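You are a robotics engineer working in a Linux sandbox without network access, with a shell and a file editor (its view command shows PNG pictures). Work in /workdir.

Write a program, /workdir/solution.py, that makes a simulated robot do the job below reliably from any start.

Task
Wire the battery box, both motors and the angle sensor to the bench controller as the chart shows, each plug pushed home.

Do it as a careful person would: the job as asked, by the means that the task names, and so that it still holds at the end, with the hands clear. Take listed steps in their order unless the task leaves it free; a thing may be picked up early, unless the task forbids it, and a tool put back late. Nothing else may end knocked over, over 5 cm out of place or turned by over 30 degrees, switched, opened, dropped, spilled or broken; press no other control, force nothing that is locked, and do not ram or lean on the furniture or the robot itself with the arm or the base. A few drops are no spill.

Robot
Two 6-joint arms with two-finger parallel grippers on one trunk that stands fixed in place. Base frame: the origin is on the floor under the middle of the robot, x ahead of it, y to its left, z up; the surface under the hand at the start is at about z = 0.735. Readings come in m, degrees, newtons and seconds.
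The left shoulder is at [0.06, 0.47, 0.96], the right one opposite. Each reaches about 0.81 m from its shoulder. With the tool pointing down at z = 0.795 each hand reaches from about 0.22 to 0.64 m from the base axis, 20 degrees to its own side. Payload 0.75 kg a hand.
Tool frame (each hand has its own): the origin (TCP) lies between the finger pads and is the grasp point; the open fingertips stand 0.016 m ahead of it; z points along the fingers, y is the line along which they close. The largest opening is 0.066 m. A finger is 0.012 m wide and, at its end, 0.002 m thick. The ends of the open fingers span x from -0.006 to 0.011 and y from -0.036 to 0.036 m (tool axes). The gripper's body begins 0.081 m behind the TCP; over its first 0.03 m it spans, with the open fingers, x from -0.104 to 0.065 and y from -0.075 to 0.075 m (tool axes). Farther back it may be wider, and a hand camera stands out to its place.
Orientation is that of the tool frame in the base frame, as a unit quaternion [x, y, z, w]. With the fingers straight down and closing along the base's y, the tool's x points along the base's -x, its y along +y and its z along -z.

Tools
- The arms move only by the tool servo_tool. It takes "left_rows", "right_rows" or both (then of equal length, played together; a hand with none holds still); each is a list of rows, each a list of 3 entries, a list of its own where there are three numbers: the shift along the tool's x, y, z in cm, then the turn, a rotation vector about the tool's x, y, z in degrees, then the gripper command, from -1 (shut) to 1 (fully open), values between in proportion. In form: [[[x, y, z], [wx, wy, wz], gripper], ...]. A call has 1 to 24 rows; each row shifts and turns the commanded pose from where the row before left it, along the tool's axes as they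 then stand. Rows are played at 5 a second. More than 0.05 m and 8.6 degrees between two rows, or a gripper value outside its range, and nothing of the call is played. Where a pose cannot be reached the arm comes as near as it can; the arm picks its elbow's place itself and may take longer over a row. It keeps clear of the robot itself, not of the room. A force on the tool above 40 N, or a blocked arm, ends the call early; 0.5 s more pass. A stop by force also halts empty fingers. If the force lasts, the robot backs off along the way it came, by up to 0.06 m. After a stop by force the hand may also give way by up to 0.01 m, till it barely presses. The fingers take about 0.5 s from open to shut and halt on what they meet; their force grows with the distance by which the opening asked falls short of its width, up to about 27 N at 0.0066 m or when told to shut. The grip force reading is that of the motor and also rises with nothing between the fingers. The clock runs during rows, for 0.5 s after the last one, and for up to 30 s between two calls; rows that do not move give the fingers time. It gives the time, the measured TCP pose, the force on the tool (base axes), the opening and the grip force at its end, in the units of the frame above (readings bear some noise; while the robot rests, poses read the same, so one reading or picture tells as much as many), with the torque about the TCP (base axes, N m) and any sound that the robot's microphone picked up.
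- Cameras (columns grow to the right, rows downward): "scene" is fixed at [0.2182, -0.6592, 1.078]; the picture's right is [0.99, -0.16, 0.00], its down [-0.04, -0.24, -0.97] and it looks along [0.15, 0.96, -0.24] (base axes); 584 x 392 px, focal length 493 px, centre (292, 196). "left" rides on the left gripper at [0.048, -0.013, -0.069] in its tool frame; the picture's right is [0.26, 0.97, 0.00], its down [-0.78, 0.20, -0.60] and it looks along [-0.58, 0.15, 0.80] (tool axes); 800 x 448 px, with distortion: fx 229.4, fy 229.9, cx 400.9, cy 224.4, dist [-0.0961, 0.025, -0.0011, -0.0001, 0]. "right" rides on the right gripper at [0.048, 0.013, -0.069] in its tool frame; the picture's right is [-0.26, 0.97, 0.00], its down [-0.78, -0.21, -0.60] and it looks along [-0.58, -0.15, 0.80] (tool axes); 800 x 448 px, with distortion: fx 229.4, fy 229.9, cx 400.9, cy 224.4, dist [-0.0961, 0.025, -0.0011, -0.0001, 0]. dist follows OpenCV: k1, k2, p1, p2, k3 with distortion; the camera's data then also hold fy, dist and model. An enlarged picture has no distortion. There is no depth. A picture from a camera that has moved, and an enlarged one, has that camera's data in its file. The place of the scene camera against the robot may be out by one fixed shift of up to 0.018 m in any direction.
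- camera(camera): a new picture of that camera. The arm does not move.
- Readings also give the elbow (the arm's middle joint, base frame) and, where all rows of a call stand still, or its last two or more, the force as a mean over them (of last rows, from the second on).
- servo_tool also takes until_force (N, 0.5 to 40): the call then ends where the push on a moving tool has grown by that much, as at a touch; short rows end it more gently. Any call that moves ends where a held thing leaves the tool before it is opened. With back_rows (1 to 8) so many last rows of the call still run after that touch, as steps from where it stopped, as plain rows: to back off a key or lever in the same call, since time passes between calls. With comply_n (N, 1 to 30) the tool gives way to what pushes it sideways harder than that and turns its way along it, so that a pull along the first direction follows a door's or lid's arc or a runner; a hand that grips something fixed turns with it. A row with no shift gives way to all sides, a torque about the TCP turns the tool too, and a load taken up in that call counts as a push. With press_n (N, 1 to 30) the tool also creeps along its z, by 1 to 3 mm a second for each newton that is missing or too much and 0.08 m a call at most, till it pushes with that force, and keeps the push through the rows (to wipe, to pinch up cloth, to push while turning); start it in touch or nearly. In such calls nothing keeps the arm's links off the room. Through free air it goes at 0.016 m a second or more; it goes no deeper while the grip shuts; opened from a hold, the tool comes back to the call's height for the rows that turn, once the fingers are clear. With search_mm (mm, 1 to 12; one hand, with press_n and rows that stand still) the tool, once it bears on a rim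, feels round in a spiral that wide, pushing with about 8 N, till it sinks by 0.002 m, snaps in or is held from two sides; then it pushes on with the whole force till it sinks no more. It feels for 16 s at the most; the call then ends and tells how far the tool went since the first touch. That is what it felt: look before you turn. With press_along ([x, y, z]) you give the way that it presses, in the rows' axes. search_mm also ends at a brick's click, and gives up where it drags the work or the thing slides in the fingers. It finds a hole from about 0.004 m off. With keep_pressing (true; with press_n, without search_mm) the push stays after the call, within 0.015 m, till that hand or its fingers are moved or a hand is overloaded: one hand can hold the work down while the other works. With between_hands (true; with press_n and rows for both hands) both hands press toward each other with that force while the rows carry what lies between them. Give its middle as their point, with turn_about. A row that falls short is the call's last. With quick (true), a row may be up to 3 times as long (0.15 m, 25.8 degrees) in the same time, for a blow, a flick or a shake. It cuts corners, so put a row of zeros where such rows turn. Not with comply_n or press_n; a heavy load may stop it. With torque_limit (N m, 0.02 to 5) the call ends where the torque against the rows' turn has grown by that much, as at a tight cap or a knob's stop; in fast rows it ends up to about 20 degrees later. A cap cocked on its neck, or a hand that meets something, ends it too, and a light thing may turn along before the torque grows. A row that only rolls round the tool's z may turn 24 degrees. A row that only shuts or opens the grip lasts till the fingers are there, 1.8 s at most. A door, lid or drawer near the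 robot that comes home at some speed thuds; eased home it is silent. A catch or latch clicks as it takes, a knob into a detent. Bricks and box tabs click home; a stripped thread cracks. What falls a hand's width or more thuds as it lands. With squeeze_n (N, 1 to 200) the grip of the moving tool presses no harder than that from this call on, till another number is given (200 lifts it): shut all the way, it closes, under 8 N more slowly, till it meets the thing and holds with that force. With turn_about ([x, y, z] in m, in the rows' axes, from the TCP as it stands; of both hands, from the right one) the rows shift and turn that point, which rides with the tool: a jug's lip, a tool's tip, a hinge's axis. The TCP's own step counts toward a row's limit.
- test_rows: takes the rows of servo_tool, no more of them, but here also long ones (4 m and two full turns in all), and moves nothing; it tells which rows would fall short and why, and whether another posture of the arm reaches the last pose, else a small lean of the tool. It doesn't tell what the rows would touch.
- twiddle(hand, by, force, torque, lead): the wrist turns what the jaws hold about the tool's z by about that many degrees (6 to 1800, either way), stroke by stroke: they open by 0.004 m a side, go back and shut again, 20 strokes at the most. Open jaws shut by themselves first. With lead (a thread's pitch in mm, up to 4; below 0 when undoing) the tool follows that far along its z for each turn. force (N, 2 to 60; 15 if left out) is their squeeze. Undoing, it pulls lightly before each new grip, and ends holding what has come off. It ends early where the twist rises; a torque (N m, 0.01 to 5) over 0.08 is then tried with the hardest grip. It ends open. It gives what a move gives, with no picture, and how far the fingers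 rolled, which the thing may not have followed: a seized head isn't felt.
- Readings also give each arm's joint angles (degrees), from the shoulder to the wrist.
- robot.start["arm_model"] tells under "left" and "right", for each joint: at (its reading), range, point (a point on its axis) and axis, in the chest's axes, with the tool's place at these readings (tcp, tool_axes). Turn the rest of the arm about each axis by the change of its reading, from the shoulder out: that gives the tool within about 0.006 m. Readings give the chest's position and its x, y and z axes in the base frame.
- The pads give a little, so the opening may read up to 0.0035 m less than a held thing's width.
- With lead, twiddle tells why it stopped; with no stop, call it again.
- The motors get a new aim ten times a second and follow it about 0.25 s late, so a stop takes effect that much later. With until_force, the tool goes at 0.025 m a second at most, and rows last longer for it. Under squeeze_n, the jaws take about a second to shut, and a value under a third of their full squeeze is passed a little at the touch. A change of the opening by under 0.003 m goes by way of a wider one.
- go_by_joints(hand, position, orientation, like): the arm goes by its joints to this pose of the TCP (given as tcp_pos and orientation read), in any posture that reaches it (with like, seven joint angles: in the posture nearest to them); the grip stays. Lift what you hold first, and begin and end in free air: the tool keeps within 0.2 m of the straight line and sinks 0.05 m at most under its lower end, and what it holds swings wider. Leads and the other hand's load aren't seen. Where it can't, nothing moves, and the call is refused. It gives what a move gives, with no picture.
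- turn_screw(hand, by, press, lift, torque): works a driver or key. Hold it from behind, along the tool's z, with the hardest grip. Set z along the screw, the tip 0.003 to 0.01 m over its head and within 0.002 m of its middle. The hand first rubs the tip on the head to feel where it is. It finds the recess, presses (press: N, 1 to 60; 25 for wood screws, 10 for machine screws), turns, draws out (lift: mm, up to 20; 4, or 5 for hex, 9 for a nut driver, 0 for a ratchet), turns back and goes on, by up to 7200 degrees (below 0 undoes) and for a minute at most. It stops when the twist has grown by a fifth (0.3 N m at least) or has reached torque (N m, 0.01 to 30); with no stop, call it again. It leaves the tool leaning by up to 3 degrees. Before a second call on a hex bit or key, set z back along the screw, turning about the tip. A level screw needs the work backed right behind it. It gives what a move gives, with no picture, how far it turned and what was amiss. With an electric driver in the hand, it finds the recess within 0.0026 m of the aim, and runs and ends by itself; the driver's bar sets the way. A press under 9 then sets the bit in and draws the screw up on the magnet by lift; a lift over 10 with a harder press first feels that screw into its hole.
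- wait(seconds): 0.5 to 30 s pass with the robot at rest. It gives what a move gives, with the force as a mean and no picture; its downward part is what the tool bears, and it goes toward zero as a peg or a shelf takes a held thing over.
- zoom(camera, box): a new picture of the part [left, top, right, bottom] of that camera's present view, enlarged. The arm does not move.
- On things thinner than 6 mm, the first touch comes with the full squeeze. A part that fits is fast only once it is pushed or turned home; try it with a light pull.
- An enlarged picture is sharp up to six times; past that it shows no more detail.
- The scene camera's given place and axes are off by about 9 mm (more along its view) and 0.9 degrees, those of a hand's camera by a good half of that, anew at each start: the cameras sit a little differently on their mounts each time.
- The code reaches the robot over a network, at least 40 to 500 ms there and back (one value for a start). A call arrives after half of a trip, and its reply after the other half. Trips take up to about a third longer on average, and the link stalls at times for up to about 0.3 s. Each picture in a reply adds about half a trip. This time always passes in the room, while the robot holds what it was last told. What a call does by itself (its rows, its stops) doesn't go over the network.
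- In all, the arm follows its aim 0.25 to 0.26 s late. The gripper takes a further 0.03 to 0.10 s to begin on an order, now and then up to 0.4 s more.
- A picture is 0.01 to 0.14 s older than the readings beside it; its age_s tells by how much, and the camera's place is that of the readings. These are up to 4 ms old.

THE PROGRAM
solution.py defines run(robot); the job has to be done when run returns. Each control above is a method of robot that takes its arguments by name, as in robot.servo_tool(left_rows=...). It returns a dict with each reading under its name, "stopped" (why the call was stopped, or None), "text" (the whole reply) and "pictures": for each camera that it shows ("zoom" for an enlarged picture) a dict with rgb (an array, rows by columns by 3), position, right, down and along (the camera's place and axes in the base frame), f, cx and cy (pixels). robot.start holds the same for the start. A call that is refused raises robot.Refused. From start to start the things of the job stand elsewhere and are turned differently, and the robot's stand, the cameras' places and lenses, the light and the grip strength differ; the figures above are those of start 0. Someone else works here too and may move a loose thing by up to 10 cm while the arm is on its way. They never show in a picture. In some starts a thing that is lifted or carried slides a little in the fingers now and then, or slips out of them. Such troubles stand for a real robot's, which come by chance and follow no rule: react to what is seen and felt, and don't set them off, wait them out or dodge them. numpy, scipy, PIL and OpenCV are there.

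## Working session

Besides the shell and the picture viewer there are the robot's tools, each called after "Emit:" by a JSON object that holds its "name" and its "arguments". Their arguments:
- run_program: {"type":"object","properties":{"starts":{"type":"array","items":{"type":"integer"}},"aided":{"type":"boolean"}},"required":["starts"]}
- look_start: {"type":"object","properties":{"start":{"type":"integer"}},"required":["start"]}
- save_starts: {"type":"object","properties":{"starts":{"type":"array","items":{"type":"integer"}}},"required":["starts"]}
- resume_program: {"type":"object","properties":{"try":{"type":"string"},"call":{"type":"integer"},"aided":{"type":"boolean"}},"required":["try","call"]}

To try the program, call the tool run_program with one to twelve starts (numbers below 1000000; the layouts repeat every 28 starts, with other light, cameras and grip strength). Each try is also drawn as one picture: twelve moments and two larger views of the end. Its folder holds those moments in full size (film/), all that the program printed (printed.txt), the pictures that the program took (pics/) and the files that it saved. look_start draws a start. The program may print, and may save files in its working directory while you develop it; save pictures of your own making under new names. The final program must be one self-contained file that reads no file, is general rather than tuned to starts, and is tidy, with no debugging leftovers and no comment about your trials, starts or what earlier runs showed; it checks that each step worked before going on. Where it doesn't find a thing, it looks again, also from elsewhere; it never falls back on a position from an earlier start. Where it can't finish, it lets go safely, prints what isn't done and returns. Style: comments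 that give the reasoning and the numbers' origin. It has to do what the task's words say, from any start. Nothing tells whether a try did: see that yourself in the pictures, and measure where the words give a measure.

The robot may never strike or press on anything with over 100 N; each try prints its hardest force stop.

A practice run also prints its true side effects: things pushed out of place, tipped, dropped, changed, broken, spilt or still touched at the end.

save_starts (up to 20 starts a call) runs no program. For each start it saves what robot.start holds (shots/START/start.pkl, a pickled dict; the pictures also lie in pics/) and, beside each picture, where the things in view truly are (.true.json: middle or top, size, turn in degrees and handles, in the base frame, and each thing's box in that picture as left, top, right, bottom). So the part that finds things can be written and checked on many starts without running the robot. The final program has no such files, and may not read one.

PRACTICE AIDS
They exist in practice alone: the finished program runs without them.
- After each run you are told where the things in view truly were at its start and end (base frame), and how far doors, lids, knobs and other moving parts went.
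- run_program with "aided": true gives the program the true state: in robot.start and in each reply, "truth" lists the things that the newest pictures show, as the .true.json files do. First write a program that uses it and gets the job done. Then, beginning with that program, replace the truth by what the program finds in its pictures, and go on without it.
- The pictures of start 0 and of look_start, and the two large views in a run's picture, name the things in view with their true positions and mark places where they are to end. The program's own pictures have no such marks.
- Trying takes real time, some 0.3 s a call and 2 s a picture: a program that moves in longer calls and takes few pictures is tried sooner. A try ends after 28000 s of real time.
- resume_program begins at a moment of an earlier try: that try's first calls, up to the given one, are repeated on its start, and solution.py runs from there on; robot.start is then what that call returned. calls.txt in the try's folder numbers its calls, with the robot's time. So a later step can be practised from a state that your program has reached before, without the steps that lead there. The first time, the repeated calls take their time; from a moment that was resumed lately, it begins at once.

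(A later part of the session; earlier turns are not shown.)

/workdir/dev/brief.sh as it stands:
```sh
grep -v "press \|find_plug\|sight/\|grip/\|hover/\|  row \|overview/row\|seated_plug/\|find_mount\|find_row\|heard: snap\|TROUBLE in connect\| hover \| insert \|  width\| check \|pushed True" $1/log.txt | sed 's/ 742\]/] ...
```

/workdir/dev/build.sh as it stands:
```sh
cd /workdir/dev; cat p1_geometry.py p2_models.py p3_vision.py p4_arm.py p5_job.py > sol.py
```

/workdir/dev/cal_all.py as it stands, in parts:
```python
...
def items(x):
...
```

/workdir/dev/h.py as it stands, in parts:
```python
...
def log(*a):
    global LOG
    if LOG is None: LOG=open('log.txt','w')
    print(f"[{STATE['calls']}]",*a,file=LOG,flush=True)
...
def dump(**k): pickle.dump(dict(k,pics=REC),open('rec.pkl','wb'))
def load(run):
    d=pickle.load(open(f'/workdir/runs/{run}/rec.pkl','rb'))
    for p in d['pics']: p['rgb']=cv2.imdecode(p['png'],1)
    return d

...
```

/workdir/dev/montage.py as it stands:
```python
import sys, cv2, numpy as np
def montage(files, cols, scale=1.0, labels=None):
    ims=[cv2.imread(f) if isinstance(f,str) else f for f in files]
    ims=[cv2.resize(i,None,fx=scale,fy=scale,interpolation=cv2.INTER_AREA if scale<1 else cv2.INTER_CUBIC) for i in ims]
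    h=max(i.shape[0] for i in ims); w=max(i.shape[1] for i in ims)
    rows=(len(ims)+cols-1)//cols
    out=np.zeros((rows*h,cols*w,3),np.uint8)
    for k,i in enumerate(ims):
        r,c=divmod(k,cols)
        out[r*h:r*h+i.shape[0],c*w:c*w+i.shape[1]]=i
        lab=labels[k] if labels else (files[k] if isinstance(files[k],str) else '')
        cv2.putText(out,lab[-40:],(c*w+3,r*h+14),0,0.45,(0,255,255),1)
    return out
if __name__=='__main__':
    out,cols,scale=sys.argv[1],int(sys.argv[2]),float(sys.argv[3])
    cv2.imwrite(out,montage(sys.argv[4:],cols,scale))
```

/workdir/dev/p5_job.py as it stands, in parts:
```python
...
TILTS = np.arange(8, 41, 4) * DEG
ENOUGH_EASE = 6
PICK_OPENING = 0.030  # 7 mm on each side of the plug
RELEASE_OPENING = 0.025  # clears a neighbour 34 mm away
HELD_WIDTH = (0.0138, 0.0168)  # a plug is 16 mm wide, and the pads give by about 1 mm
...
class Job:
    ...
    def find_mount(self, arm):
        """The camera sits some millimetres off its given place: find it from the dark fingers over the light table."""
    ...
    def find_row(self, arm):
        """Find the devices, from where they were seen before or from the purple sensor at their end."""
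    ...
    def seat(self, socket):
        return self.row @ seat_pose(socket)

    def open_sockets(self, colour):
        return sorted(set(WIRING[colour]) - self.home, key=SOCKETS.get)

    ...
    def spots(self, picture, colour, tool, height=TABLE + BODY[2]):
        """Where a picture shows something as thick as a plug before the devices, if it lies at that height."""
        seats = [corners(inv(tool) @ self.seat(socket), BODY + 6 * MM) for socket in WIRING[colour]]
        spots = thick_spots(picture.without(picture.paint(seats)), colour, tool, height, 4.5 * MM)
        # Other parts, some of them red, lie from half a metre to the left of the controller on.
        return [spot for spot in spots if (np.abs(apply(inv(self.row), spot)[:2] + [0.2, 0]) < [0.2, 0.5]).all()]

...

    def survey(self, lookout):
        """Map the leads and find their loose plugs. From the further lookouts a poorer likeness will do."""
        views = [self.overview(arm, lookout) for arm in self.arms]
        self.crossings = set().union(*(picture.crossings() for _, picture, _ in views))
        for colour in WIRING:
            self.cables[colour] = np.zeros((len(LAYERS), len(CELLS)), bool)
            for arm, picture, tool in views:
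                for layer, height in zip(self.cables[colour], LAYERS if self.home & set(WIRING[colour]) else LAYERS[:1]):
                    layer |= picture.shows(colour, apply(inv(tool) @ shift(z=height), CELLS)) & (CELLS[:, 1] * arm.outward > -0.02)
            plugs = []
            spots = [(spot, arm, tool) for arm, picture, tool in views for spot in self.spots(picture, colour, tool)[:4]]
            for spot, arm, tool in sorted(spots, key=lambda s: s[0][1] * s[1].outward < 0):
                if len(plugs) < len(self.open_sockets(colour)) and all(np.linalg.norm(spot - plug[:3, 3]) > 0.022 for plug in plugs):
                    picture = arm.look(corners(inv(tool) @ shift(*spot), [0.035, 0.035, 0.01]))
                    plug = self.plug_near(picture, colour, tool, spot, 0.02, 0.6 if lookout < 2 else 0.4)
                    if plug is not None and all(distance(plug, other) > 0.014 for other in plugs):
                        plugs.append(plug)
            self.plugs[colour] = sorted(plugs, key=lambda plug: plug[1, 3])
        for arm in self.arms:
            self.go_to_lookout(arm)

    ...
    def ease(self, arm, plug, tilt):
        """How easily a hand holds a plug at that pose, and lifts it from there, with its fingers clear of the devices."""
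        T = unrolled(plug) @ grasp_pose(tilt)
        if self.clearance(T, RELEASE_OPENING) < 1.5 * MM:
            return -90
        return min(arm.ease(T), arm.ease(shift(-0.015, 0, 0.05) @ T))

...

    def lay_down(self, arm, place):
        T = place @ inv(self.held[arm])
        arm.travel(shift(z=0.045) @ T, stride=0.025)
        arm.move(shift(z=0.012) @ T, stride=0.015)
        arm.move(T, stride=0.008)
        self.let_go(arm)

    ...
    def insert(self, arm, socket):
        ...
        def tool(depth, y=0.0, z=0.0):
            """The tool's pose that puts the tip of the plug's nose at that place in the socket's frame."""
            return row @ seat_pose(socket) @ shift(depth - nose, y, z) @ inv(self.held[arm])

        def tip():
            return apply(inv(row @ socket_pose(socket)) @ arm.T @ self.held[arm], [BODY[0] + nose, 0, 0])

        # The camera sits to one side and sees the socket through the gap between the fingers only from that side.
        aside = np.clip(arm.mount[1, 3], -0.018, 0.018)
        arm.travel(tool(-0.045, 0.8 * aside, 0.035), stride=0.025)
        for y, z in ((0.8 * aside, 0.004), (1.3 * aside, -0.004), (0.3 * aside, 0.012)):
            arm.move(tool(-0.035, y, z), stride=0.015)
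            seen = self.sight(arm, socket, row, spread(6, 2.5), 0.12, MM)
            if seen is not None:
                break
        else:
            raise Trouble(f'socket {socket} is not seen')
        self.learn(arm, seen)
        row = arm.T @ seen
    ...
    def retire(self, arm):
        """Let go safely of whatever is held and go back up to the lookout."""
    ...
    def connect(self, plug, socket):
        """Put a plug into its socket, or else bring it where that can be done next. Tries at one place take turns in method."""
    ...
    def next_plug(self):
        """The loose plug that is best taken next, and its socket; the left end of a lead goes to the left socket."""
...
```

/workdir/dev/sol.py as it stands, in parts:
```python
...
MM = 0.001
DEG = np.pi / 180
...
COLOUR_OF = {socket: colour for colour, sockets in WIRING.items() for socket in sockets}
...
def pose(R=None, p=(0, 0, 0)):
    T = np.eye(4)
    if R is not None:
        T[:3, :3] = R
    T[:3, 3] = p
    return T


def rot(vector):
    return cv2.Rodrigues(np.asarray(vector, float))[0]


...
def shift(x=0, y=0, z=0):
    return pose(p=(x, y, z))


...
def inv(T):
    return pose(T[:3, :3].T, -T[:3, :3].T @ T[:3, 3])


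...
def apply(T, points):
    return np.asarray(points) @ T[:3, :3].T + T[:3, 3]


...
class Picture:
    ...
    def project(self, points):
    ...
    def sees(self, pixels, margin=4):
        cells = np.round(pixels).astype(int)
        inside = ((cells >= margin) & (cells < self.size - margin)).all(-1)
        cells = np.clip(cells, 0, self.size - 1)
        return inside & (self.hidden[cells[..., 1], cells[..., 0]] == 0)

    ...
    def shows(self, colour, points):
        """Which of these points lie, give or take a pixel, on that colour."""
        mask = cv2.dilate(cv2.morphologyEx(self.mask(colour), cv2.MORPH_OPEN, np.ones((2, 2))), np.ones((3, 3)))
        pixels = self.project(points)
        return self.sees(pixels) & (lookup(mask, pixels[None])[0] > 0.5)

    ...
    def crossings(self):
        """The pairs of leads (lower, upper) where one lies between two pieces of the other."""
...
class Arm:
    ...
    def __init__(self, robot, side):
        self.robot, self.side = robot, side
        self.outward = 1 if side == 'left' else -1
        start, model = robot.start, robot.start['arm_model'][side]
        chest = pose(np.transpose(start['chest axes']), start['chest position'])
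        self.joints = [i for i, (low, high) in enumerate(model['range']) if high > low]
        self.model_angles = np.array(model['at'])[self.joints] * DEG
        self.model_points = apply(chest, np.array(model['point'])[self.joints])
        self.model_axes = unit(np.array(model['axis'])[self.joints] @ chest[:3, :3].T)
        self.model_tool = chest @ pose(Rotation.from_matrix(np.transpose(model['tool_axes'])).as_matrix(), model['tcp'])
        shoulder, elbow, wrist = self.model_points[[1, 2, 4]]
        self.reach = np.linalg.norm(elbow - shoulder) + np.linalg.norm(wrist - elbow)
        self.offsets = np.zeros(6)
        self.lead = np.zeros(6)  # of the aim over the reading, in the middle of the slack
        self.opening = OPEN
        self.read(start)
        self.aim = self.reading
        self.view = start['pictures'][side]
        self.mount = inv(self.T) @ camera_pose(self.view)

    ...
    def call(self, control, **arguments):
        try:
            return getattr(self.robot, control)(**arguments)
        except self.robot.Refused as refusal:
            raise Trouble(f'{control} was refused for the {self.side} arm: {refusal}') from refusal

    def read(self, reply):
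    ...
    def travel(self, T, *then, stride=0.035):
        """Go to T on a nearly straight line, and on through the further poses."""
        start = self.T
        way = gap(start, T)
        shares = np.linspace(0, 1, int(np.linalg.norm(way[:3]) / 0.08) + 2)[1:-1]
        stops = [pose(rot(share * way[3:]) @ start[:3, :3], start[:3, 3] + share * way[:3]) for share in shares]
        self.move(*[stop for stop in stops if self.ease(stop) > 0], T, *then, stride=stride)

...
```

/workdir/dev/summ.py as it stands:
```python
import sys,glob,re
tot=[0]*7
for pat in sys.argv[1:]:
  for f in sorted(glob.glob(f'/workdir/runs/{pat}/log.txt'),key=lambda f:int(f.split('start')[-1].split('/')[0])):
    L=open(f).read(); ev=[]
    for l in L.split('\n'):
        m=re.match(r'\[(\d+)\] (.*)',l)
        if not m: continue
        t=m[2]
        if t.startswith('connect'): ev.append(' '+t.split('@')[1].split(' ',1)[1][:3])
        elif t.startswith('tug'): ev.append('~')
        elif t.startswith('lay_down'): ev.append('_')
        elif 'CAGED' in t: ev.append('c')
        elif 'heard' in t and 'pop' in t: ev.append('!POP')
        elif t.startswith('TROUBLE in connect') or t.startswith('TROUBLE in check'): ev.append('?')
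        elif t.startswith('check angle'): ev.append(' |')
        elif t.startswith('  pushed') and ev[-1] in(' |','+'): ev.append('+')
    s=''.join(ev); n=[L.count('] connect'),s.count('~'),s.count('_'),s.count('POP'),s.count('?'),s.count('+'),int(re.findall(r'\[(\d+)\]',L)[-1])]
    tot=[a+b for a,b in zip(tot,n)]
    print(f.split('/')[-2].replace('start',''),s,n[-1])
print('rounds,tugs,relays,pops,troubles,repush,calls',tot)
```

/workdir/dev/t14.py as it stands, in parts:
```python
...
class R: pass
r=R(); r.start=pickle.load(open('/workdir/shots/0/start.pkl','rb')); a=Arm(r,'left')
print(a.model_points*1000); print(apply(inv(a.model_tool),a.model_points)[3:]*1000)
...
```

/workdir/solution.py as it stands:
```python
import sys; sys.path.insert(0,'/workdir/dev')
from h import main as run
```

```bash
cd /workdir/dev && python summ.py '021_*'; cd ..; sh dev/brief.sh runs/021_start2 140 | grep -v "  seated" | sed -n '1,60p' | cut -c1-140
```

```text
021_1  PWR bat ang cat_ A win_ win cat_ 2 B cat | 403
021_2  ang PWR bat 2 cat_ B!POP win!POP cat_ cat A |+ ang~? ang~? ang~? B~ B? ang~? ang? ang~? B? ang~? ang~? 570
021_13  PWR bat 2 ang A win cat!POP_ B cat |+ A~?!POP |++ PWR A? A~ A |++ 668
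021_14  ang 2 PWR bat cat_ B win cat_ A |++ 535
021_15  2?_ A PWR bat ang 2 win cat B | 444
021_17  bat PWR A win_ B win cat ang 2 |++ 442
021_23  ang 2 A_ A bat PWR cat!POP!POP win_ B!POP win | ang A? A? A~? A~ cat? cat? 2 cat~ cat? cat? 629
021_24  ang 2 cat A?_ bat PWR A B winc_ win |+ 421
021_26  ang PWR bat cat win_ win? B 2 win? A? win~ win_ win A | 470
021_34  bat PWR win A B cat_ cat 2 ang | 390
021_35  A PWR bat B 2 ang win? win? win~ win? cat~ win? win? win~ win cat |+ 507
021_37  ang 2 A PWR bat win B cat |+ 364
rounds,tugs,relays,pops,troubles,repush,calls [151, 17, 17, 7, 29, 13, 5843]
[18] survey -> red[[362 201 739]@19, [315 293]@23] yellow[[ 366 -115  740]@-11, [387 -12 739]@-12] blue[[405  41 739]@-7, [419 146 740]@-8] 
[18] connect [ 351 -284  740]@-34 angle sensor
[59] survey -> red[[364 201 739]@20, [316 293 741]@24] yellow[[ 370 -115  739]@-11, [389 -11 738]@-11] blue[[409  41 740]@-7, [422 146 740]@
[59] connect [364 201 739]@20 PWR
[114] survey -> red[[328 286 739]@62] yellow[[ 373 -116  740]@-11, [393 -13 739]@-11] blue[[410  39 740]@-7, [424 143 740]@-8] green[[ 419 -
[114] connect [328 286 739]@62 battery box
[152] survey -> yellow[[ 373 -115  740]@-11, [394 -11 739]@-11] blue[[412  40 740]@-8, [425 144 740]@-9] green[[ 420 -197  740]@-19] cpu 46
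[152] connect [ 420 -197  740]@-19 2
[206] survey -> yellow[[ 374 -115  740]@-11, [394 -12 739]@-12] blue[[412  39 740]@-7, [427 143 740]@-9] cpu 57
[206] connect [412  39 740]@-7 catch motor
[206]   place [336 -41]@-30
[217] lay_down left [336 -41]@-30
[230] survey -> yellow[[ 373 -115  741]@-11, [394 -12 740]@-11] blue[[337 -40 740]@-35, [425 141 740]@2] y<b cpu 66
[230] connect [ 373 -115  741]@-11 B
[240]    ! None ['heard: pop']
[275] survey -> yellow[[394  -5 738]@-33] blue[[353 -36 741]@-47, [426 141 740]@2] g<y y<b b<y cpu 77
[275] connect [394  -5 738]@-33 winch motor
[289]    ! None ['heard: pop']
[312] survey -> blue[[381  64 739]@-77, [431 144 741]@-38] y<b cpu 86
[312] connect [381  64 739]@-77 catch motor
[312]   place [336  24]@-30
[322] lay_down left [336  24]@-30
[333] survey -> blue[[346  12 743]@-63, [459 140 739]@-58] y<b cpu 92
[333] connect [346  12 743]@-63 catch motor
[379] survey -> blue[[465 129 741]@19] y<b cpu 100
[379] connect [465 129 741]@19 A
[467] survey -> green[[282 120 739]@172] b<g y<g cpu 120
[467] connect [282 120 739]@172 angle sensor
[467] tug [282 120 739]@172 angle sensor
[467]   path [[302 118]@172, [320 110]@153, [337  99]@150, [355  91]@155, [374  84]@161, [393  78]@161]
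[467] TROUBLE in tug the green cable cannot be got at
[475] survey -> green[[283 119 739]@172] y<g cpu 125
[475] connect [283 119 739]@172 angle sensor
[475] tug [283 119 739]@172 angle sensor
[475]   path [[303 117]@172, [321 109]@153, [338  98]@149, [356  89]@156, [374  81]@155, [392  73]@158]
[475] TROUBLE in tug the green cable cannot be got at
[483] survey -> green[[282 121 741]@172] y<g cpu 129
[483] connect [282 121 741]@172 angle sensor
[483] tug [282 121 741]@172 angle sensor
[483]   path [[302 118]@172, [320 110]@153, [337  99]@150, [356  92]@159, [374  84]@157, [393  76]@153]
[483] TROUBLE in tug the green cable cannot be got at
[487] survey -> yellow[[478  42 740]@-62] green[[285 118 738]@173] b<g g<y y<g cpu 136
[487] connect [478  42 740]@-62 B
[487] tug [478  42 740]@-62 B
[487]   path [[469  60]@-62, [459  78]@-62, [450  95]@-62, [441 113]@-62, [429 129]@-44, [417 145]@-55]
[487]   place [361  62]@-30
[497]   cable held 0.0001
[507] survey -> yellow[[460  32 760]@-51] green[[275 117 741]@177] b<g g<y y<g cpu 142
[507] connect [460  32 760]@-51 B
[520] survey -> green[[275 117 740]@178] b<g y<g cpu 145
[520] connect [275 117 740]@178 angle sensor
[520] tug [275 117 740]@178 angle sensor
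[520]   path [[295 116]@178, [314 109]@155, [332 100]@154, [351  94]@163, [369  87]@159, [388  80]@155]
[520] TROUBLE in tug the green cable cannot be got at
[528] survey -> green[[276 116 741]@-180] r<g y<g cpu 151
[528] connect [276 116 741]@-180 angle sensor
[528]   place [286  36]@-30
[533]    ! None ['left hand out of reach, approached as far as the arm can: row 23 (row 23: joint 6 at its end (1 is at the shoulder); short
[533] TROUBLE in grip the left arm was stopped: out of reach
[535]    ! None ['left hand out of reach, approached as far as the arm can: row 5 (row 5: joint 6 at its end (1 is at the shoulder); short b
```

```bash
cd /workdir; sh dev/brief.sh runs/021_start23 130 | grep -v "  seated\|  path" | sed -n '1,52p' | sed 's/ 7[34][0-9]\]/]/g; s/ cpu [0-9]*//'; echo; sh dev/brief.sh runs/021_start14 130 | grep -v "  path" | grep -v "  seated" | sed 's/ 7[34][0-9]\]/]/g; s/ cpu [0-9]*//' | tail -24
```

```text
[18] survey -> red[[486 126]@0, [485 231]@1] yellow[[ 392 -218 ]@-13, [ 416 -116 ]@-13] blue[[426 -11]@-9, [44
[18] connect [ 336 -374 ]@-16 angle sensor
[57] survey -> red[[488 122]@1, [486 227]@1] yellow[[ 395 -223 ]@-13, [ 419 -120 ]@-13] blue[[428 -15]@-8, [44
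[57] connect [ 391 -254 ]@38 2
[95] survey -> red[[488 123]@0, [486 228]@1] yellow[[ 401 -221 ]@-15, [ 418 -120 ]@-13] blue[[427 -15]@-8, [44
[95] connect [444  86]@-9 A
[95]   place [435  66]@30
[106] lay_down left [435  66]@30
[121] survey -> red[[488 123]@1, [486 228]@1] yellow[[ 402 -220 ]@-15, [ 419 -119 ]@-13] blue[[427 -19]@18, [4
[121] connect [432  63]@12 A
[163] survey -> red[[487 124]@1, [485 229]@1] yellow[[ 400 -221 ]@-15, [ 418 -120 ]@-12] blue[[461 -44]@40] g<
[163] connect [485 229]@1 battery box
[202] survey -> red[[488 122]@14] yellow[[ 402 -219 ]@-15, [ 419 -118 ]@-13] blue[[464 -40]@40] g<y
[202] connect [488 122]@14 PWR
[239] survey -> yellow[[ 401 -219 ]@-15, [ 419 -118 ]@-13] blue[[463 -41]@40] g<y
[239] connect [463 -41]@40 catch motor
[253]    ! None ['heard: pop']
[275]    ! None ['heard: pop, thud']
[279] survey -> yellow[[ 403 -223 ]@-13, [ 415 -121 ]@-7] g<y
[279] connect [ 415 -121 ]@-7 winch motor
[279]   place [335 -21]@30
[289] lay_down right [335 -21]@30
[300] survey -> yellow[[ 403 -223 ]@-13, [333 -20]@34] g<y
[300] connect [ 403 -223 ]@-13 B
[311]    ! None ['heard: pop, pop']
[333] survey -> yellow[[353  45]@56] g<y
[333] connect [353  45]@56 winch motor
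[412] survey -> blue[[ 394 -118 ]@31] green[[ 498 -191 ]@17, [ 446 -161 ]@-68] g<b y<g
[412] connect [ 498 -191 ]@17 angle sensor
[446] survey -> blue[[ 451 -208 ]@2] green[[ 481 -228 ]@-57] g<b y<g
[446] connect [ 451 -208 ]@2 A
[454] TROUBLE in grip the fingers shut to 13.2 mm, which is not the width of the blue plug
[466] survey -> blue[[ 449 -210 ]@1] green[[ 481 -228 ]@-57] g<b y<g
[466] connect [ 449 -210 ]@1 A
[473] TROUBLE in grip the fingers shut to 13.2 mm, which is not the width of the blue plug
[486] survey -> blue[[ 454 -206 ]@-2, [ 211 -204 ]@-36] green[[ 485 -224 ]@-57] g<b y<g
[486] connect [ 211 -204 ]@-36 A
[486] tug [ 211 -204 ]@-36 A
[486] TROUBLE in tug the blue cable cannot be got at
[494] survey -> blue[[ 448 -213 ]@-4] green[[ 482 -227 ]@-57] y<g
[494] connect [ 448 -213 ]@-4 A
[494] tug [ 448 -213 ]@-4 A
[494]   place [ 385 -153 ]@30
[500]   cable held 0.002
[510] survey -> blue[[ 366 -171 ]@3] green[[ 486 -220 ]@-50] y<g
[510] connect [ 366 -171 ]@3 catch motor
[522] survey -> blue[[ 364 -171 ]@3] green[[ 486 -219 ]@-50] y<g
[522] connect [ 364 -171 ]@3 catch motor
[528] TROUBLE in grip the right hand has come down on something
[541] survey -> blue[[ 368 -167 ]@2] green[[ 488 -216 ]@-51] y<g
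[541] connect [ 488 -216 ]@-51 2
[581] survey -> blue[[ 365 -171 ]@3]

[189] lay_down left [329  17]@-30
[202] survey -> yellow[[378 -75]@-22, [414  20]@-21] blue[[326  18]@-38, [411 220]@6] y<b
[202] connect [378 -75]@-22 B
[246] survey -> yellow[[403  38]@-39] blue[[330  27]@-51, [411 219]@6] r<b y<b b<y
[246] connect [403  38]@-39 winch motor
[280] survey -> blue[[374 154]@-75, [418 229]@-53] r<b y<b
[280] connect [374 154]@-75 catch motor
[280]   place [279  34]@-30
[291] lay_down left [279  34]@-30
[301] survey -> blue[[281  27]@-60] y<b
[301] connect [281  27]@-60 A
[336] survey ->
[406] survey ->
[419] survey ->
[432] survey ->
[441] survey ->
[454] survey ->
[467] survey ->
[480] survey ->
[489] survey ->
[502] survey ->
[515] survey ->
[528] survey ->
[535] end 155.459422099
```

```bash
cd /workdir/dev; cat pv.py; ls ../runs/021_start23/film | head -20; ls ../runs/021_start23/pics | head -10; ls ../runs/021_start23/pics | wc -l; du -sh ../runs; df -h /workdir | tail -1
```

```text
"""pv.py run cols scale call... : overlays or raw pictures of calls"""
import h,sys,os
from h import *
from montage import montage
run,cols,scale=sys.argv[1],int(sys.argv[2]),float(sys.argv[3])
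d=None; ims=[]; labs=[]
for c in sys.argv[4:]:
    if ':' in c: run,c=c.split(':'); d=None
    d=d or load(run)
    p=[p for p in d['pics'] if p['call']>=int(c)][0]; f=f"/workdir/runs/{run}/v{p['call']:03d}.jpg"
    ims.append(cv2.imread(f) if os.path.exists(f) else p['rgb'][:,:,::-1].copy()); labs.append(f"{run[4:]} {p['call']} {p['who']} {p['side']}")
cv2.imwrite('/workdir/view/m.jpg',montage(ims,cols,scale,labs))
00_0s.png
01_43s.png
02_77s.png
03_117s.png
04_167s.png
05_243s.png
06_338s.png
07_472s.png
08_648s.png
09_768s.png
10_902s.png
11_1021s.png
000_left.json
000_left.png
000_right.json
000_right.png
000_scene.json
000_scene.png
002_zoom.json
002_zoom.png
005_zoom.json
005_zoom.png
396
4.9G	../runs
/dev/vda        252G  6.4G   75G   8% /
```

```bash
cd /workdir/dev; cat > ov.py <<'E'
"""ov.py run side cols scale call... : overview pictures (raw) at or after calls"""
import h,sys
from h import *
from montage import montage
run,side,cols,scale=sys.argv[1],sys.argv[2],int(sys.argv[3]),float(sys.argv[4])
d=load(run); ims=[]; labs=[]
for c in sys.argv[5:]:
    p=[p for p in d['pics'] if p['call']<=int(c) and p['who']=='overview' and p['side'][0]==side][-1]
    ims.append(p['rgb'][:,:,::-1].copy()); labs.append(f"{run[4:]} {p['call']}")
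cv2.imwrite('/workdir/view/m.jpg',montage(ims,cols,scale,labs))
E
python ov.py 021_start23 r 2 0.8 163 239 279 300 333 412
```

```text
(no output)
```

View /workdir/view/m.jpg

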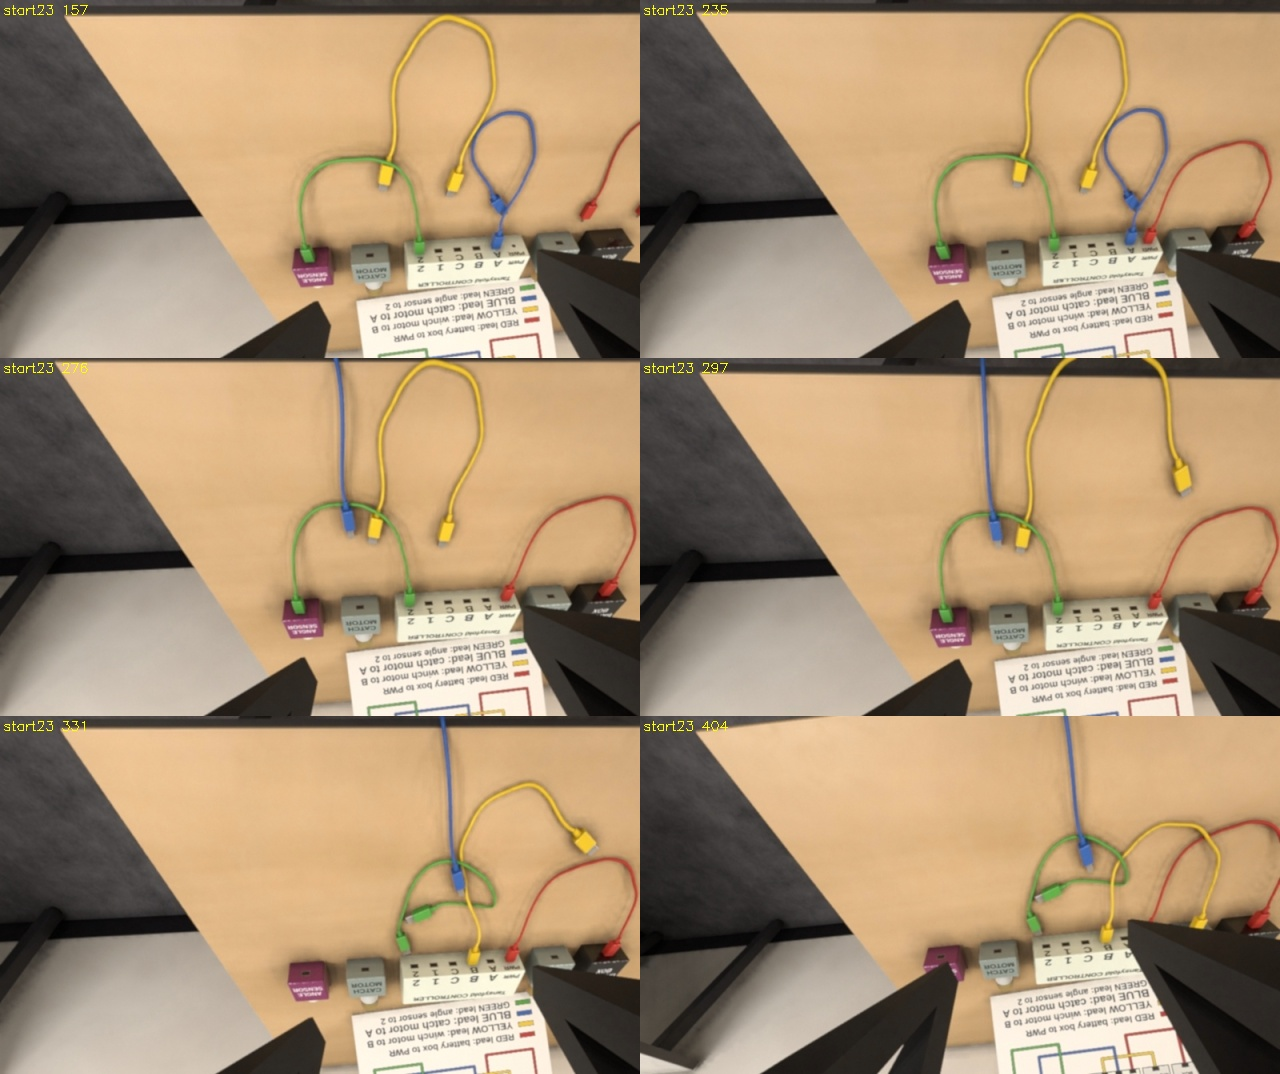

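```bash
cd /workdir/dev; python - <<'E'
import h
from h import *
d=load('021_start23')
print([(p['call'],p['who']) for p in d['pics'] if 239<p['call']<277 or 300<p['call']<331])
E
sed -n '/^\[239\] connect/,/^\[279\]/p' ../runs/021_start23/log.txt | grep -v "sight/\|overview\|find_plug" | cut -c1-150; python pv.py 021_start23 2 0.8 241 246 250 254 258 264
```

```text
[(241, 'hover'), (247, 'grip'), (254, 'lift'), (257, 'sight'), (260, 'sight'), (276, 'overview'), (302, 'hover'), (305, 'grip'), (309, 'lift'), (312, 'sight'), (315, 'sight')]
[239] connect [463 -41 741]@40 catch motor
[239] hover right blue [463 -41 741]@40 0.279
[241]   hover/plug: 123/130 change [ 0.1  2.   1.8 -2.3 -0.1 -0.4]
[247]   grip/plug: 87/103 change [ 1.2 -6.8  0.5  2.7  1.1 -2.3]
[251]      press shut 0.0161 [467 -45 759]@-143 F [ 3.8  4.3 -0.6]
[251]   width 0.0161 held off [-2.2  0.  -0.8  0.   0.4  0. ] F [ 3.8  4.3 -0.6]
[253]    ! None ['heard: pop']
[254] insert right catch motor
[257]   row [535 -86 735]@0 [-0.6 -0.3 -0.1  2.5  1.1  0.3]
[261]      press 0.0 [ 0.2 -1.  -2.8 -0.1  0.1  0.4] F [-0.9  0.5 -3.3]
[262]      press 0.0 [-1.  -2.2 -1.6  0.   0.2  0. ] F [-4.4 -2.4  1.9]
[263]      press 0.0 [ 0.6  0.2  2.2  0.2 -0.  -0.2] F [-5.5 -2.5  1.9]
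[264]      press 0.0 [ 0.5 -0.1 -0.   0.1  0.1  0. ] F [-5.1 -2.8  1.7]
[265]      press 2.0 [-0.3  0.  -0.4 -0.4  0.1 -0.1] F [-7.6 -2.8  1.8]
[266]      press 4.0 [ 0.1 -0.1 -0.6 -0.6 -0.2  0.2] F [-10.3  -2.7   1. ]
[267]      press 5.0 [-3.8  0.  -0.5 -0.7  0.3  0.2] F [-18.4  -5.5   6.6]
[268]    ! None ['heard: snap']
[268]      press 8.0 [-1.   0.4 -0.7 -0.9  0.1  0.4] F [-14.6  -2.3   1.8]
[269]      press 8.0 [-0.8  0.4 -0.7 -0.9  0.1  0.4] F [-13.2  -1.3   0.9]
[270]      press -4.0 [-0.   0.5 -0.7 -0.   0.  -0.4] F [ 9.3  3.2 -4.4]
[271]      press 0.0 [-0.1  0.4 -0.6 -0.1 -0.  -0.1] F [ 3.   2.5 -4.6]
[273]   pushed True
[275]    ! None ['heard: pop, thud']
```

View /workdir/view/m.jpg

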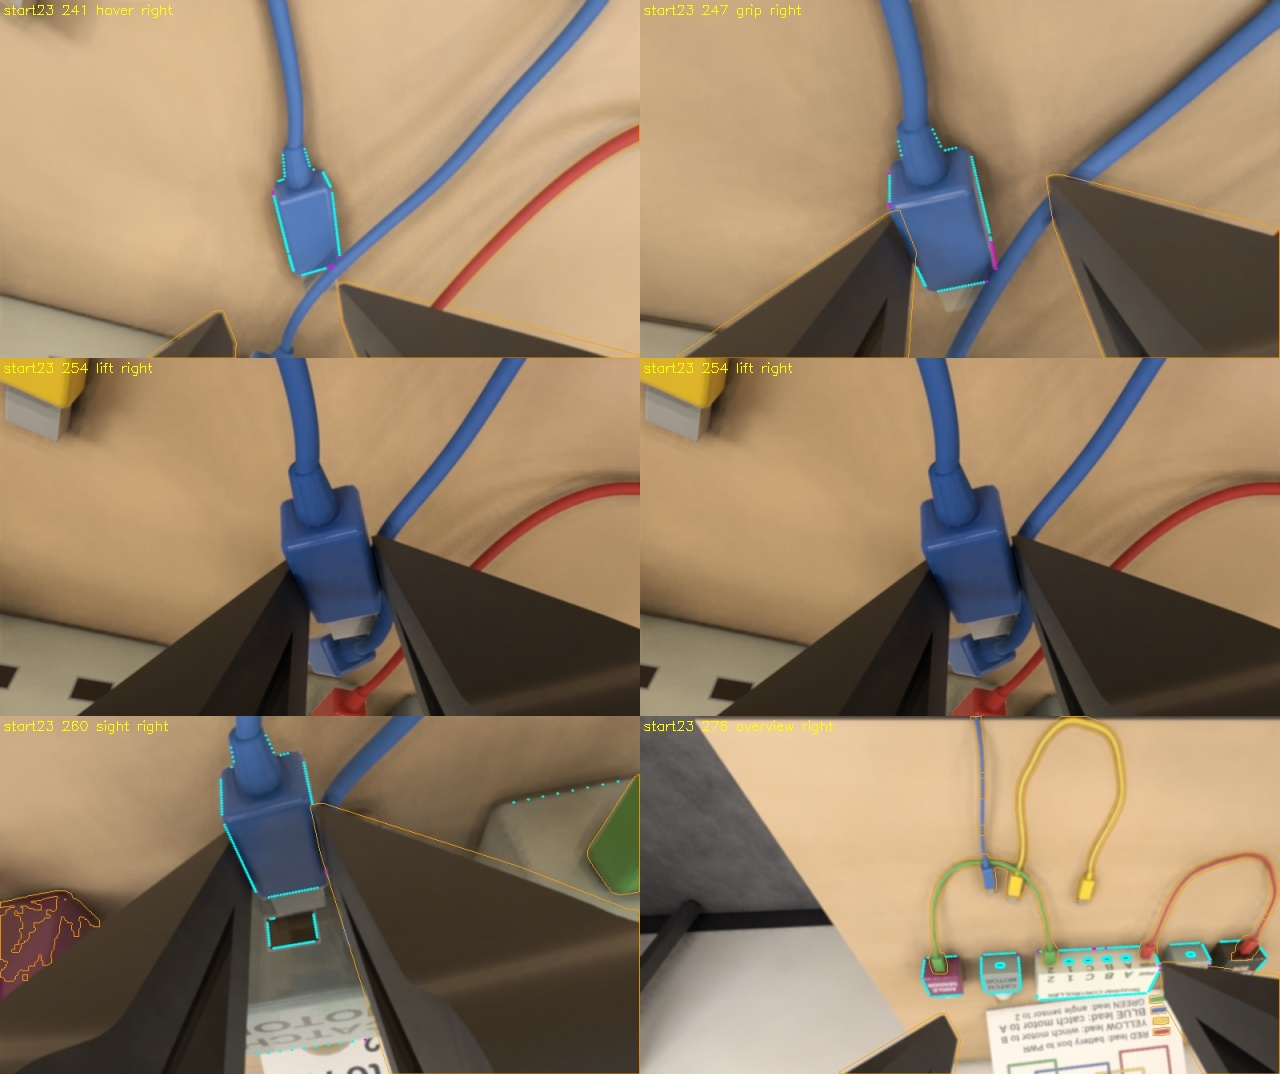

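```bash
cd /workdir/dev; cat > lay.py <<'E'
import glob,re,json,pickle,numpy as np
out={}
for f in sorted(glob.glob('/workdir/runs/0[12]*/log.txt')):
    n=int(f.split('start')[-1].split('/')[0])%28
    L=open(f).read()
    m=re.search(r'survey -> (.*)',L); r=re.findall(r'  row \[ *(\d+) +(-?\d+)',L)
    if not m or not r: continue
    rx,ry=map(int,r[-1]); s=m[1]; d={}
    for c,body in re.findall(r'(red|yellow|blue|green)\[(.*?@-?\d+)\](?: |$)',s):
        d[c]=[(int(x)-rx,int(y)-ry,int(a)) for x,y,a in re.findall(r'\[ *(\d+) +(-?\d+) +\d+\]@(-?\d+)',body)]
    if sum(map(len,d.values()))==8: out[n]=(rx,ry,d,re.findall(r'\w<\w',s))
pickle.dump(out,open('lay.pkl','wb'))
for n in sorted(out):
    rx,ry,d,c=out[n]
    print(f'{n:2d} {rx} {ry:4d}',' | '.join(' '.join(f'{-x:3d},{y:4d}' for x,y,a in d[k])+f' @{d[k][0][2]:3d}' for k in('green','yellow','blue','red')),*c)
E
python lay.py; grep -h "  width" ../runs/02[01]_*/log.txt | awk '{print $3}' | python -c "
import sys,collections
print(sorted(collections.Counter(round(float(x)*1000*5)/5 for x in sys.stdin).items()))"
```

```text
 0 477  115 132,-206 176,-112 @ 25 | 144,  -9 128,  95 @ -9 |  46, -95  63,  10 @  8 |  61, 272  31, 374 @-16
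 1 539    9 189,-180 163, -77 @-13 |  84,-118 127, -22 @ 25 | 130,  36  81, 128 @-27 | 122, 247  75, 342 @-26 y<g
 2 486    5 135,-289  77,-202 @-34 | 120,-120  99, -17 @-11 |  81,  36  67, 141 @ -7 | 124, 196 171, 288 @ 19
 3 496   67  86,-265 134,-171 @ 26 | 132,-102 168,  -5 @ 20 | 129,  41 146, 139 @ -2 |  50,  87  80, 189 @ 15
 4 535   17  44,-344  76,-244 @ 17 | 111,-147  99, -42 @ -6 | 107,  12  74, 112 @-19 |  54, 236  35, 340 @ -8
 5 483   12  93,-216  79,-110 @  6 |  83,-159 114, -59 @ 16 | 128,  47 126, 152 @ -2 |  81,  93  90, 199 @  3 r<b g<y
 6 531   15 184,-213 180,-108 @  0 | 109,-146 100, -42 @ -3 |  78, -88  79,  16 @ -2 | 119, 189 136, 294 @  9 y<g y<b
 7 488   19  85,-336 106,-232 @ 11 |  90,-132 133, -36 @ 25 | 153,  36  95, 124 @-30 | 133, 215 121, 304 @ -2
 8 537   15  47,-300  55,-196 @  3 |  60,-162  66, -58 @  3 | 103,   7 115, 112 @  6 | 122, 183  71, 275 @-28
 9 481   15  99,-283  56,-188 @-24 | 134,-139  86, -44 @-27 | 114,  11 139, 115 @ 16 |  62, 248  49, 353 @ -6 b<y y<b
10 536   65 141,-273 183,-177 @ 23 | 103,-129 106, -26 @  1 |  98,  44 104, 148 @  3 | 192, 109 118, 195 @-29
11 486   65  90,-313 130,-215 @ 21 |  47, -31  57,  73 @  5 | 143, -87 105,  -3 @-15 |  77, 251  75, 357 @  0 y<b
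12 531   69 132,-346  88,-252 @-25 |  57,-158  80, -56 @ 14 |  67,  37  97, 138 @ 16 | 121, 242  91, 344 @-16
13 494   69 168,-278 116,-187 @-27 |  82,-127 127, -35 @ 26 |  71,  50  90, 152 @ 11 |  92, 261  92, 368 @  1 y<g g<y
14 479   70 122,-310 104,-207 @-10 | 104,-144  67, -47 @-21 |  61,  49  75, 153 @  7 | 131,  95 154, 198 @ 11 r<b
15 482   70  47,-355  94,-260 @ 27 |  84,-141  56, -41 @-16 | 105,  55 147, 151 @ 24 | 147, 195 141, 301 @ -3
16 492   10  87,-207  47, -98 @-15 |  73,-148  94, -47 @ 12 | 122,  46 127, 151 @  2 |  78, 217  69, 322 @ -4
17 488    0  91,-317 108,-213 @  8 |  75,-155 119, -60 @ 25 | 120,  13 157, 113 @ 21 |  81, 201 109, 303 @ 15
18 489    6 138,-317 123,-213 @ -8 | 156,  -6 108,  80 @-21 | 107,  33 139, 144 @  2 |  87, 251 147, 338 @ 34 y<b b<y
19 542   15 138,-312 167,-210 @ 16 |  83,-105  84,  -2 @  1 | 128,  51 131, 156 @  2 |  86, 261  47, 360 @-21
20 531    8 206,-294 158,-201 @-27 |  92, -29  81,  74 @ -7 | 105,  26 104, 130 @  4 |  73, 204 123, 297 @ 28 y<b
22 487  -38 199,-261 126,-190 @-41 | 106,-116 173, -33 @ 39 |  67,  56  52, 160 @ -9 |  58, 239  76, 343 @  9 y<g
23 534  -87 198,-287 170,-185 @-16 | 142,-131 118, -29 @-13 | 108,  76  92, 181 @ -9 |  48, 213  49, 318 @  0
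24 487  -88  74,-318  80,-213 @  3 |  40, -14  93,  78 @ 30 |  78,  33  80, 137 @  0 | 193, 175 128, 257 @-38 y<b
25 493   19 118,-319 163,-224 @ 25 | 145,-105 124,  -3 @-13 |  54, -27 114,  60 @ 36 |  60, 204  66, 309 @  4 y<b
26 489  -90 102,-297  77,-196 @-15 |  61,-117  76, -13 @  9 |  89,  60  84, 164 @  0 | 121, 219 167, 312 @ 28 b<r
27 433   17  76,-199  70, -93 @  8 |  75,-154  95, -51 @ 11 |  97,  24  61, 123 @-21 | 131, 196  80, 288 @-29
[(14.4, 5), (14.6, 9), (14.8, 132), (15.0, 45), (15.2, 58), (15.4, 1), (15.6, 4), (16.0, 1), (16.2, 1)]
```

```bash
cd /workdir/dev; for r in 018_start13 021_start13; do grep -n "width\|pop\|connect.*catch\|lay_down\|blocked" ../runs/$r/log.txt | cut -c1-90 | sed -n '6,13p'; done; python - <<'E'
import glob,re,collections
for f in sorted(glob.glob('/workdir/runs/02[01]_*/log.txt')):
    L=open(f).read(); W=collections.defaultdict(list); side=None
    for l in L.split('\n'):
        m=re.search(r'\] hover (\w+)',l)
        if m: side=m[1]
        if '] check ' in l: side='c'
        m=re.search(r'  width ([\d.]+)',l)
        if m and side!='c': W[side].append(float(m[1])*1000)
    print(f.split('/')[-2][-7:],*[f"{s[0]} {min(v):.1f}-{max(v):.1f}" for s,v in sorted(W.items())],end=' | ')
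E
```

```text
252:[267]   width 0.0147 held off [0.4 0.  0.4 0.  0.1 0. ] F [-1.3  1.3  2.2]
282:[293] connect [438 109 738]@15 catch motor
288:[301]   width 0.0147 held off [ 0.5  0.  -0.7  0.  -0.2  0. ] F [-4.   4.9  4.2]
289:[302]    ! None ['heard: pop']
290:[304] lay_down left [296  29 742]@-30
308:[325]   width 0.0151 held off [-1.9  0.  -3.2  0.   0.5  0. ] F [-4.1  4.3  1.9]
342:[359] connect [303  25 740]@-64 catch motor
347:[371]   width 0.0151 held off [-2.6  0.   1.8  0.   0.3  0. ] F [2.4 7.5 4.1]
221:[232]   width 0.0149 held off [-0.8  0.   0.2  0.  -0.1  0. ] F [-0.7  4.2  1.2]
251:[258] connect [436 111 738]@16 catch motor
257:[269]   width 0.0163 held off [-0.6  0.   0.5  0.   0.2  0. ] F [ 2.  -0.8  3.3]
258:[270]    ! None ['heard: pop']
259:[272] lay_down left [294  31 742]@-30
273:[290]   width 0.015 held off [-0.2  0.  -0.9  0.  -0.1  0. ] F [-2.2  2.   3.7]
299:[315] connect [294  33 741]@-63 catch motor
304:[324]   width 0.0149 held off [-0.2  0.   0.3  0.  -0.2  0. ] F [-0.5 -0.8  0.4]
start22 l 14.8-15.0 r 14.7-14.9 | start24 l 14.5-14.9 r 14.8-15.2 | start25 l 14.7-14.9 r 14.5-15.2 | start26 l 14.8-15.0 r 14.8-15.4 | start27 l 14.8-15.1 r 14.7-15.1 | start28 l 14.7-15.0 r 14.7-14.8 | start33 l 14.7-15.1 r 14.7-15.1 | start34 l 14.8-15.0 r 14.6-15.1 | start35 l 15.0-15.5 r 15.1-15.2 | start36 l 14.7-15.0 r 14.7-15.2 | start37 l 14.6-15.2 r 14.7-15.1 | start39 l 14.6-15.2 r 14.6-14.9 | _start1 l 14.5-15.1 r 15.0-15.3 | start13 l 14.7-16.3 r 14.9-14.9 | start14 l 14.7-15.2 r 14.6-15.1 | start15 l 14.6-15.0 r 14.6-15.0 | start17 l 14.8-15.0 r 14.7-15.1 | _start2 l 14.8-15.7 r 14.8-15.2 | start23 l 14.8-15.0 r 14.5-16.1 | start24 l 14.8-15.0 r 14.5-14.9 | start26 l 14.8-15.2 r 14.7-15.2 | start34 l 14.7-15.0 r 14.7-14.8 | start35 l 14.7-15.2 r 14.9-15.1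 | start37 l 14.8-15.1 r 15.0-15.2 | 
```

```bash
cd /workdir/dev; python pv.py 018_start13 3 0.55 294 297 303 021_start13:259 263 271
```

```text
(no output)
```

View /workdir/view/m.jpg

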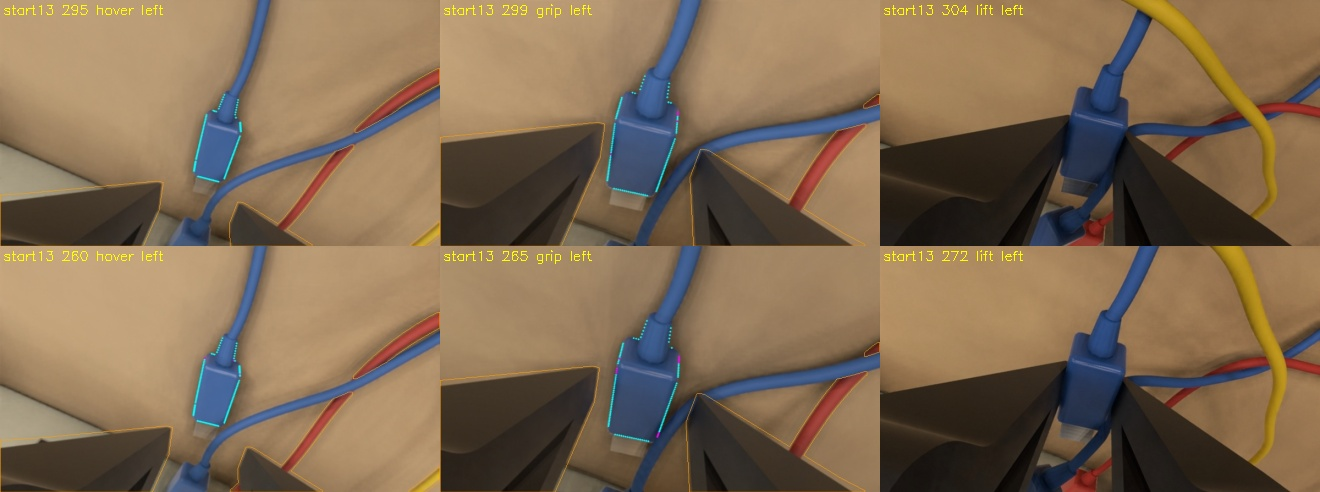

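```bash
cd /workdir/dev; ls ../shots | tr '\n' ' '; head -5 ../runs/020_start34/calls.txt; sed -n '249,256p' ../runs/020_start34/calls.txt | cut -c1-120; grep "survey\|connect" ../runs/018_start13/log.txt | sed -n '9,12p' | cut -c1-220; grep -n "POP\|pop" ../runs/020_start3[457]/log.txt ../runs/018_start14/log.txt ../runs/020_start26/log.txt | cut -c1-100; sed -n '/^\[251\] connect/,/sight/p' ../runs/020_start34/log.txt | cut -c1-120
```

```text
0 1 10 11 12 13 14 15 16 17 18 19 2 20 21 22 23 24 25 26 27 3 4 5 6 7 8 9 1 2.5 s servo_tool
2 2.9 s zoom
3 5.9 s servo_tool
4 6.2 s zoom
5 9.6 s servo_tool
249 389.1 s zoom
250 390.6 s zoom
251 391.5 s zoom
252 398.2 s servo_tool
253 398.5 s zoom
254 400.6 s servo_tool
255 402.0 s servo_tool
256 403.3 s servo_tool
[221] survey -> yellow[[420 -63 741]@30, [377  30 739]@26] blue[[435 113 740]@9, [419 216 739]@9] g<y cpu 54
[221] connect [419 216 739]@9 A
[258] survey -> yellow[[421 -65 742]@30, [378  28 739]@25] blue[[438 109 738]@15] g<y r<b cpu 63
[258] connect [378  28 739]@25 winch motor
../runs/020_start34/log.txt:246:[266]    ! None ['heard: pop']
../runs/020_start35/log.txt:285:[309]    ! None ['heard: pop']
../runs/020_start37/log.txt:263:[281]    ! None ['heard: pop']
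../runs/018_start14/log.txt:273:[300]    ! None ['heard: pop']
../runs/020_start26/log.txt:264:[288]    ! None ['heard: pop']
[251] connect [439 -28 740]@-2 winch motor
[251] hover left yellow [439 -28 740]@-2 0.559
[253]   hover/plug: 127/127 change [-1.5 -0.9  2.4 -1.1  0.8  0.6]
[259]   grip/plug: 83/121 change [ 1.6 -0.3 -1.5 -0.1 -1.6 -0.1]
[259]   grip/plug: 96/118 change [ 1.1  0.1 -2.5  1.3  4.2  1.5]
[263]      press shut 0.0149 [434 -26 753]@-180 F [ 2.5 -4.7  0.5]
[263]   width 0.0149 held off [ 0.   0.   3.4  0.  -0.1  0. ] F [ 2.5 -4.7  0.5]
[265] insert left winch motor
[266]    ! None ['heard: pop']
[268]   sight/plug: 74/82 change [ 0.4  0.1  1.6 -0.3 -7.6  0.9]
```

```bash
cd /workdir/dev; mkdir -p old21 && cp p?_*.py sol.py old21/ && python - <<'E'
p=open('p5_job.py').read()
p=p.replace('''    def lay_down(self, arm, place):
        T = place @ inv(self.held[arm])
        arm.travel(shift(z=0.045) @ T, stride=0.025)
''','''    def carry(self, arm, T):
        """Bring the hand with its plug to pose T. A cable that passes under another lead would wind round that on the way
        and drag it along, so before a long way the plug is raised, nose up, till the cable has slipped out."""
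        if abs(T[1, 3] - arm.T[1, 3]) > 0.06:
            plug = arm.T @ self.held[arm]
            raised = [shift(z=height) @ plug @ pose(rot([0, -pitch * DEG, 0])) @ inv(self.held[arm])
                      for height in HEIGHTS for pitch in (30, 15, 0)]
            for high in [high for high in raised if arm.ease(high) > 0][:1]:
                arm.travel(high, stride=0.025)
        arm.travel(T, stride=0.025)

    def lay_down(self, arm, place):
        T = place @ inv(self.held[arm])
        self.carry(arm, shift(z=0.045) @ T)
''')
p=p.replace("        arm.travel(tool(-0.045, 0.8 * aside, 0.035), stride=0.025)\n","        self.carry(arm, tool(-0.045, 0.8 * aside, 0.035))\n")
p=p.replace("ENOUGH_EASE = 6\n","ENOUGH_EASE = 6\nHEIGHTS = (0.16, 0.12, 0.08)\n")
p=p.replace('''        self.crossings = set().union(*(picture.crossings() for _, picture, _ in views))
''','''        self.crossings = set().union(*(picture.crossings() for _, picture, _ in views))
        self.home -= {socket for socket in self.home if self.vacant(socket, views)}
''')
p=p.replace('''    def survey(self, lookout):''','''    def vacant(self, socket, views):
        """Whether the overviews show that a socket has lost its plug."""
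        top = apply(self.seat(socket), np.array([(x, y, 7) for x in range(-10, 11, 4) for y in (-4, 0, 4)]) * MM)
        shares = [picture.shows(COLOUR_OF[socket], apply(inv(tool), top)).mean() for _, picture, tool in views
                  if picture.sees(picture.project(apply(inv(tool), top))).all()]
        return max(shares, default=1) < 0.3

    def survey(self, lookout):''')
p=p.replace('''        # Other parts, some of them red, lie from half a metre to the left of the controller on.
        return [spot for spot in spots if (np.abs(apply(inv(self.row), spot)[:2] + [0.2, 0]) < [0.2, 0.5]).all()]''',
'''        # Other parts, some of them red, lie from half a metre to the left of the controller on.
        return [spot for spot in spots if (np.abs(apply(inv(self.row), spot)[:2] + [0.18, 0]) < [0.22, 0.5]).all()]''')
open('p5_job.py','w').write(p)
E
sh build.sh
cat > probe.py <<'E'
"""resume harness: one given round, with scene pictures along the carry"""
import h,sol,pickle,json,os
from h import *
def main(robot):
    cfg=json.load(open('/workdir/dev/probe.json'))
    st=robot.start
    if 'arm_model' not in st:
        s0=pickle.load(open('/workdir/shots/0/start.pkl','rb')); st['arm_model']=s0['arm_model']
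        for k in ('chest axes','chest position'): st.setdefault(k,s0[k])
    st['pictures']={s:robot.camera(camera=s)['pictures'][s] for s in ('left','right')}
    film=[]
    def snap():
        film.append(robot.zoom(camera='scene',box=[130,110,490,352])['pictures']['zoom']['rgb'][:,:,::-1].copy())
    def wire(s):
        for arm in s.arms: s.find_mount(arm)
        for arm in s.arms: s.find_row(arm)
        s.home=set(COLOUR_OF)
        carry=Job.carry
        def carry2(j,arm,T):
            mv=arm.move
            def move(*poses,**k):
                for P in poses: mv(P,**k); snap()
            arm.move=move; snap()
            try: carry(j,arm,T)
            finally: del arm.move
        if cfg.get('film'): Job.carry=carry2
        for socket in cfg['rounds']:
            s.survey(0); log('home',sorted(s.home))
            if socket is None: opt=s.next_plug()
            else:
                pl=s.plugs[COLOUR_OF[socket]]; opt=pl[min(len(pl)-1,s.open_sockets(COLOUR_OF[socket]).index(socket))],socket
            try: s.connect(*opt)
            except Trouble as t: print(t)
            for arm in s.arms: s.retire(arm)
        s.survey(0); s.flush=set(COLOUR_OF)
        if film:
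            from montage import montage
            cv2.imwrite('carry.jpg',montage(film,4,0.55,[str(i) for i in range(len(film))]))
    Job.wire=wire
    h.main(robot)
E
echo '{"rounds":["winch motor"],"film":1}' > probe.json; printf "import sys; sys.path.insert(0,'/workdir/dev')\nfrom probe import main as run\n" > ../solution.py
```

```text
(no output)
```

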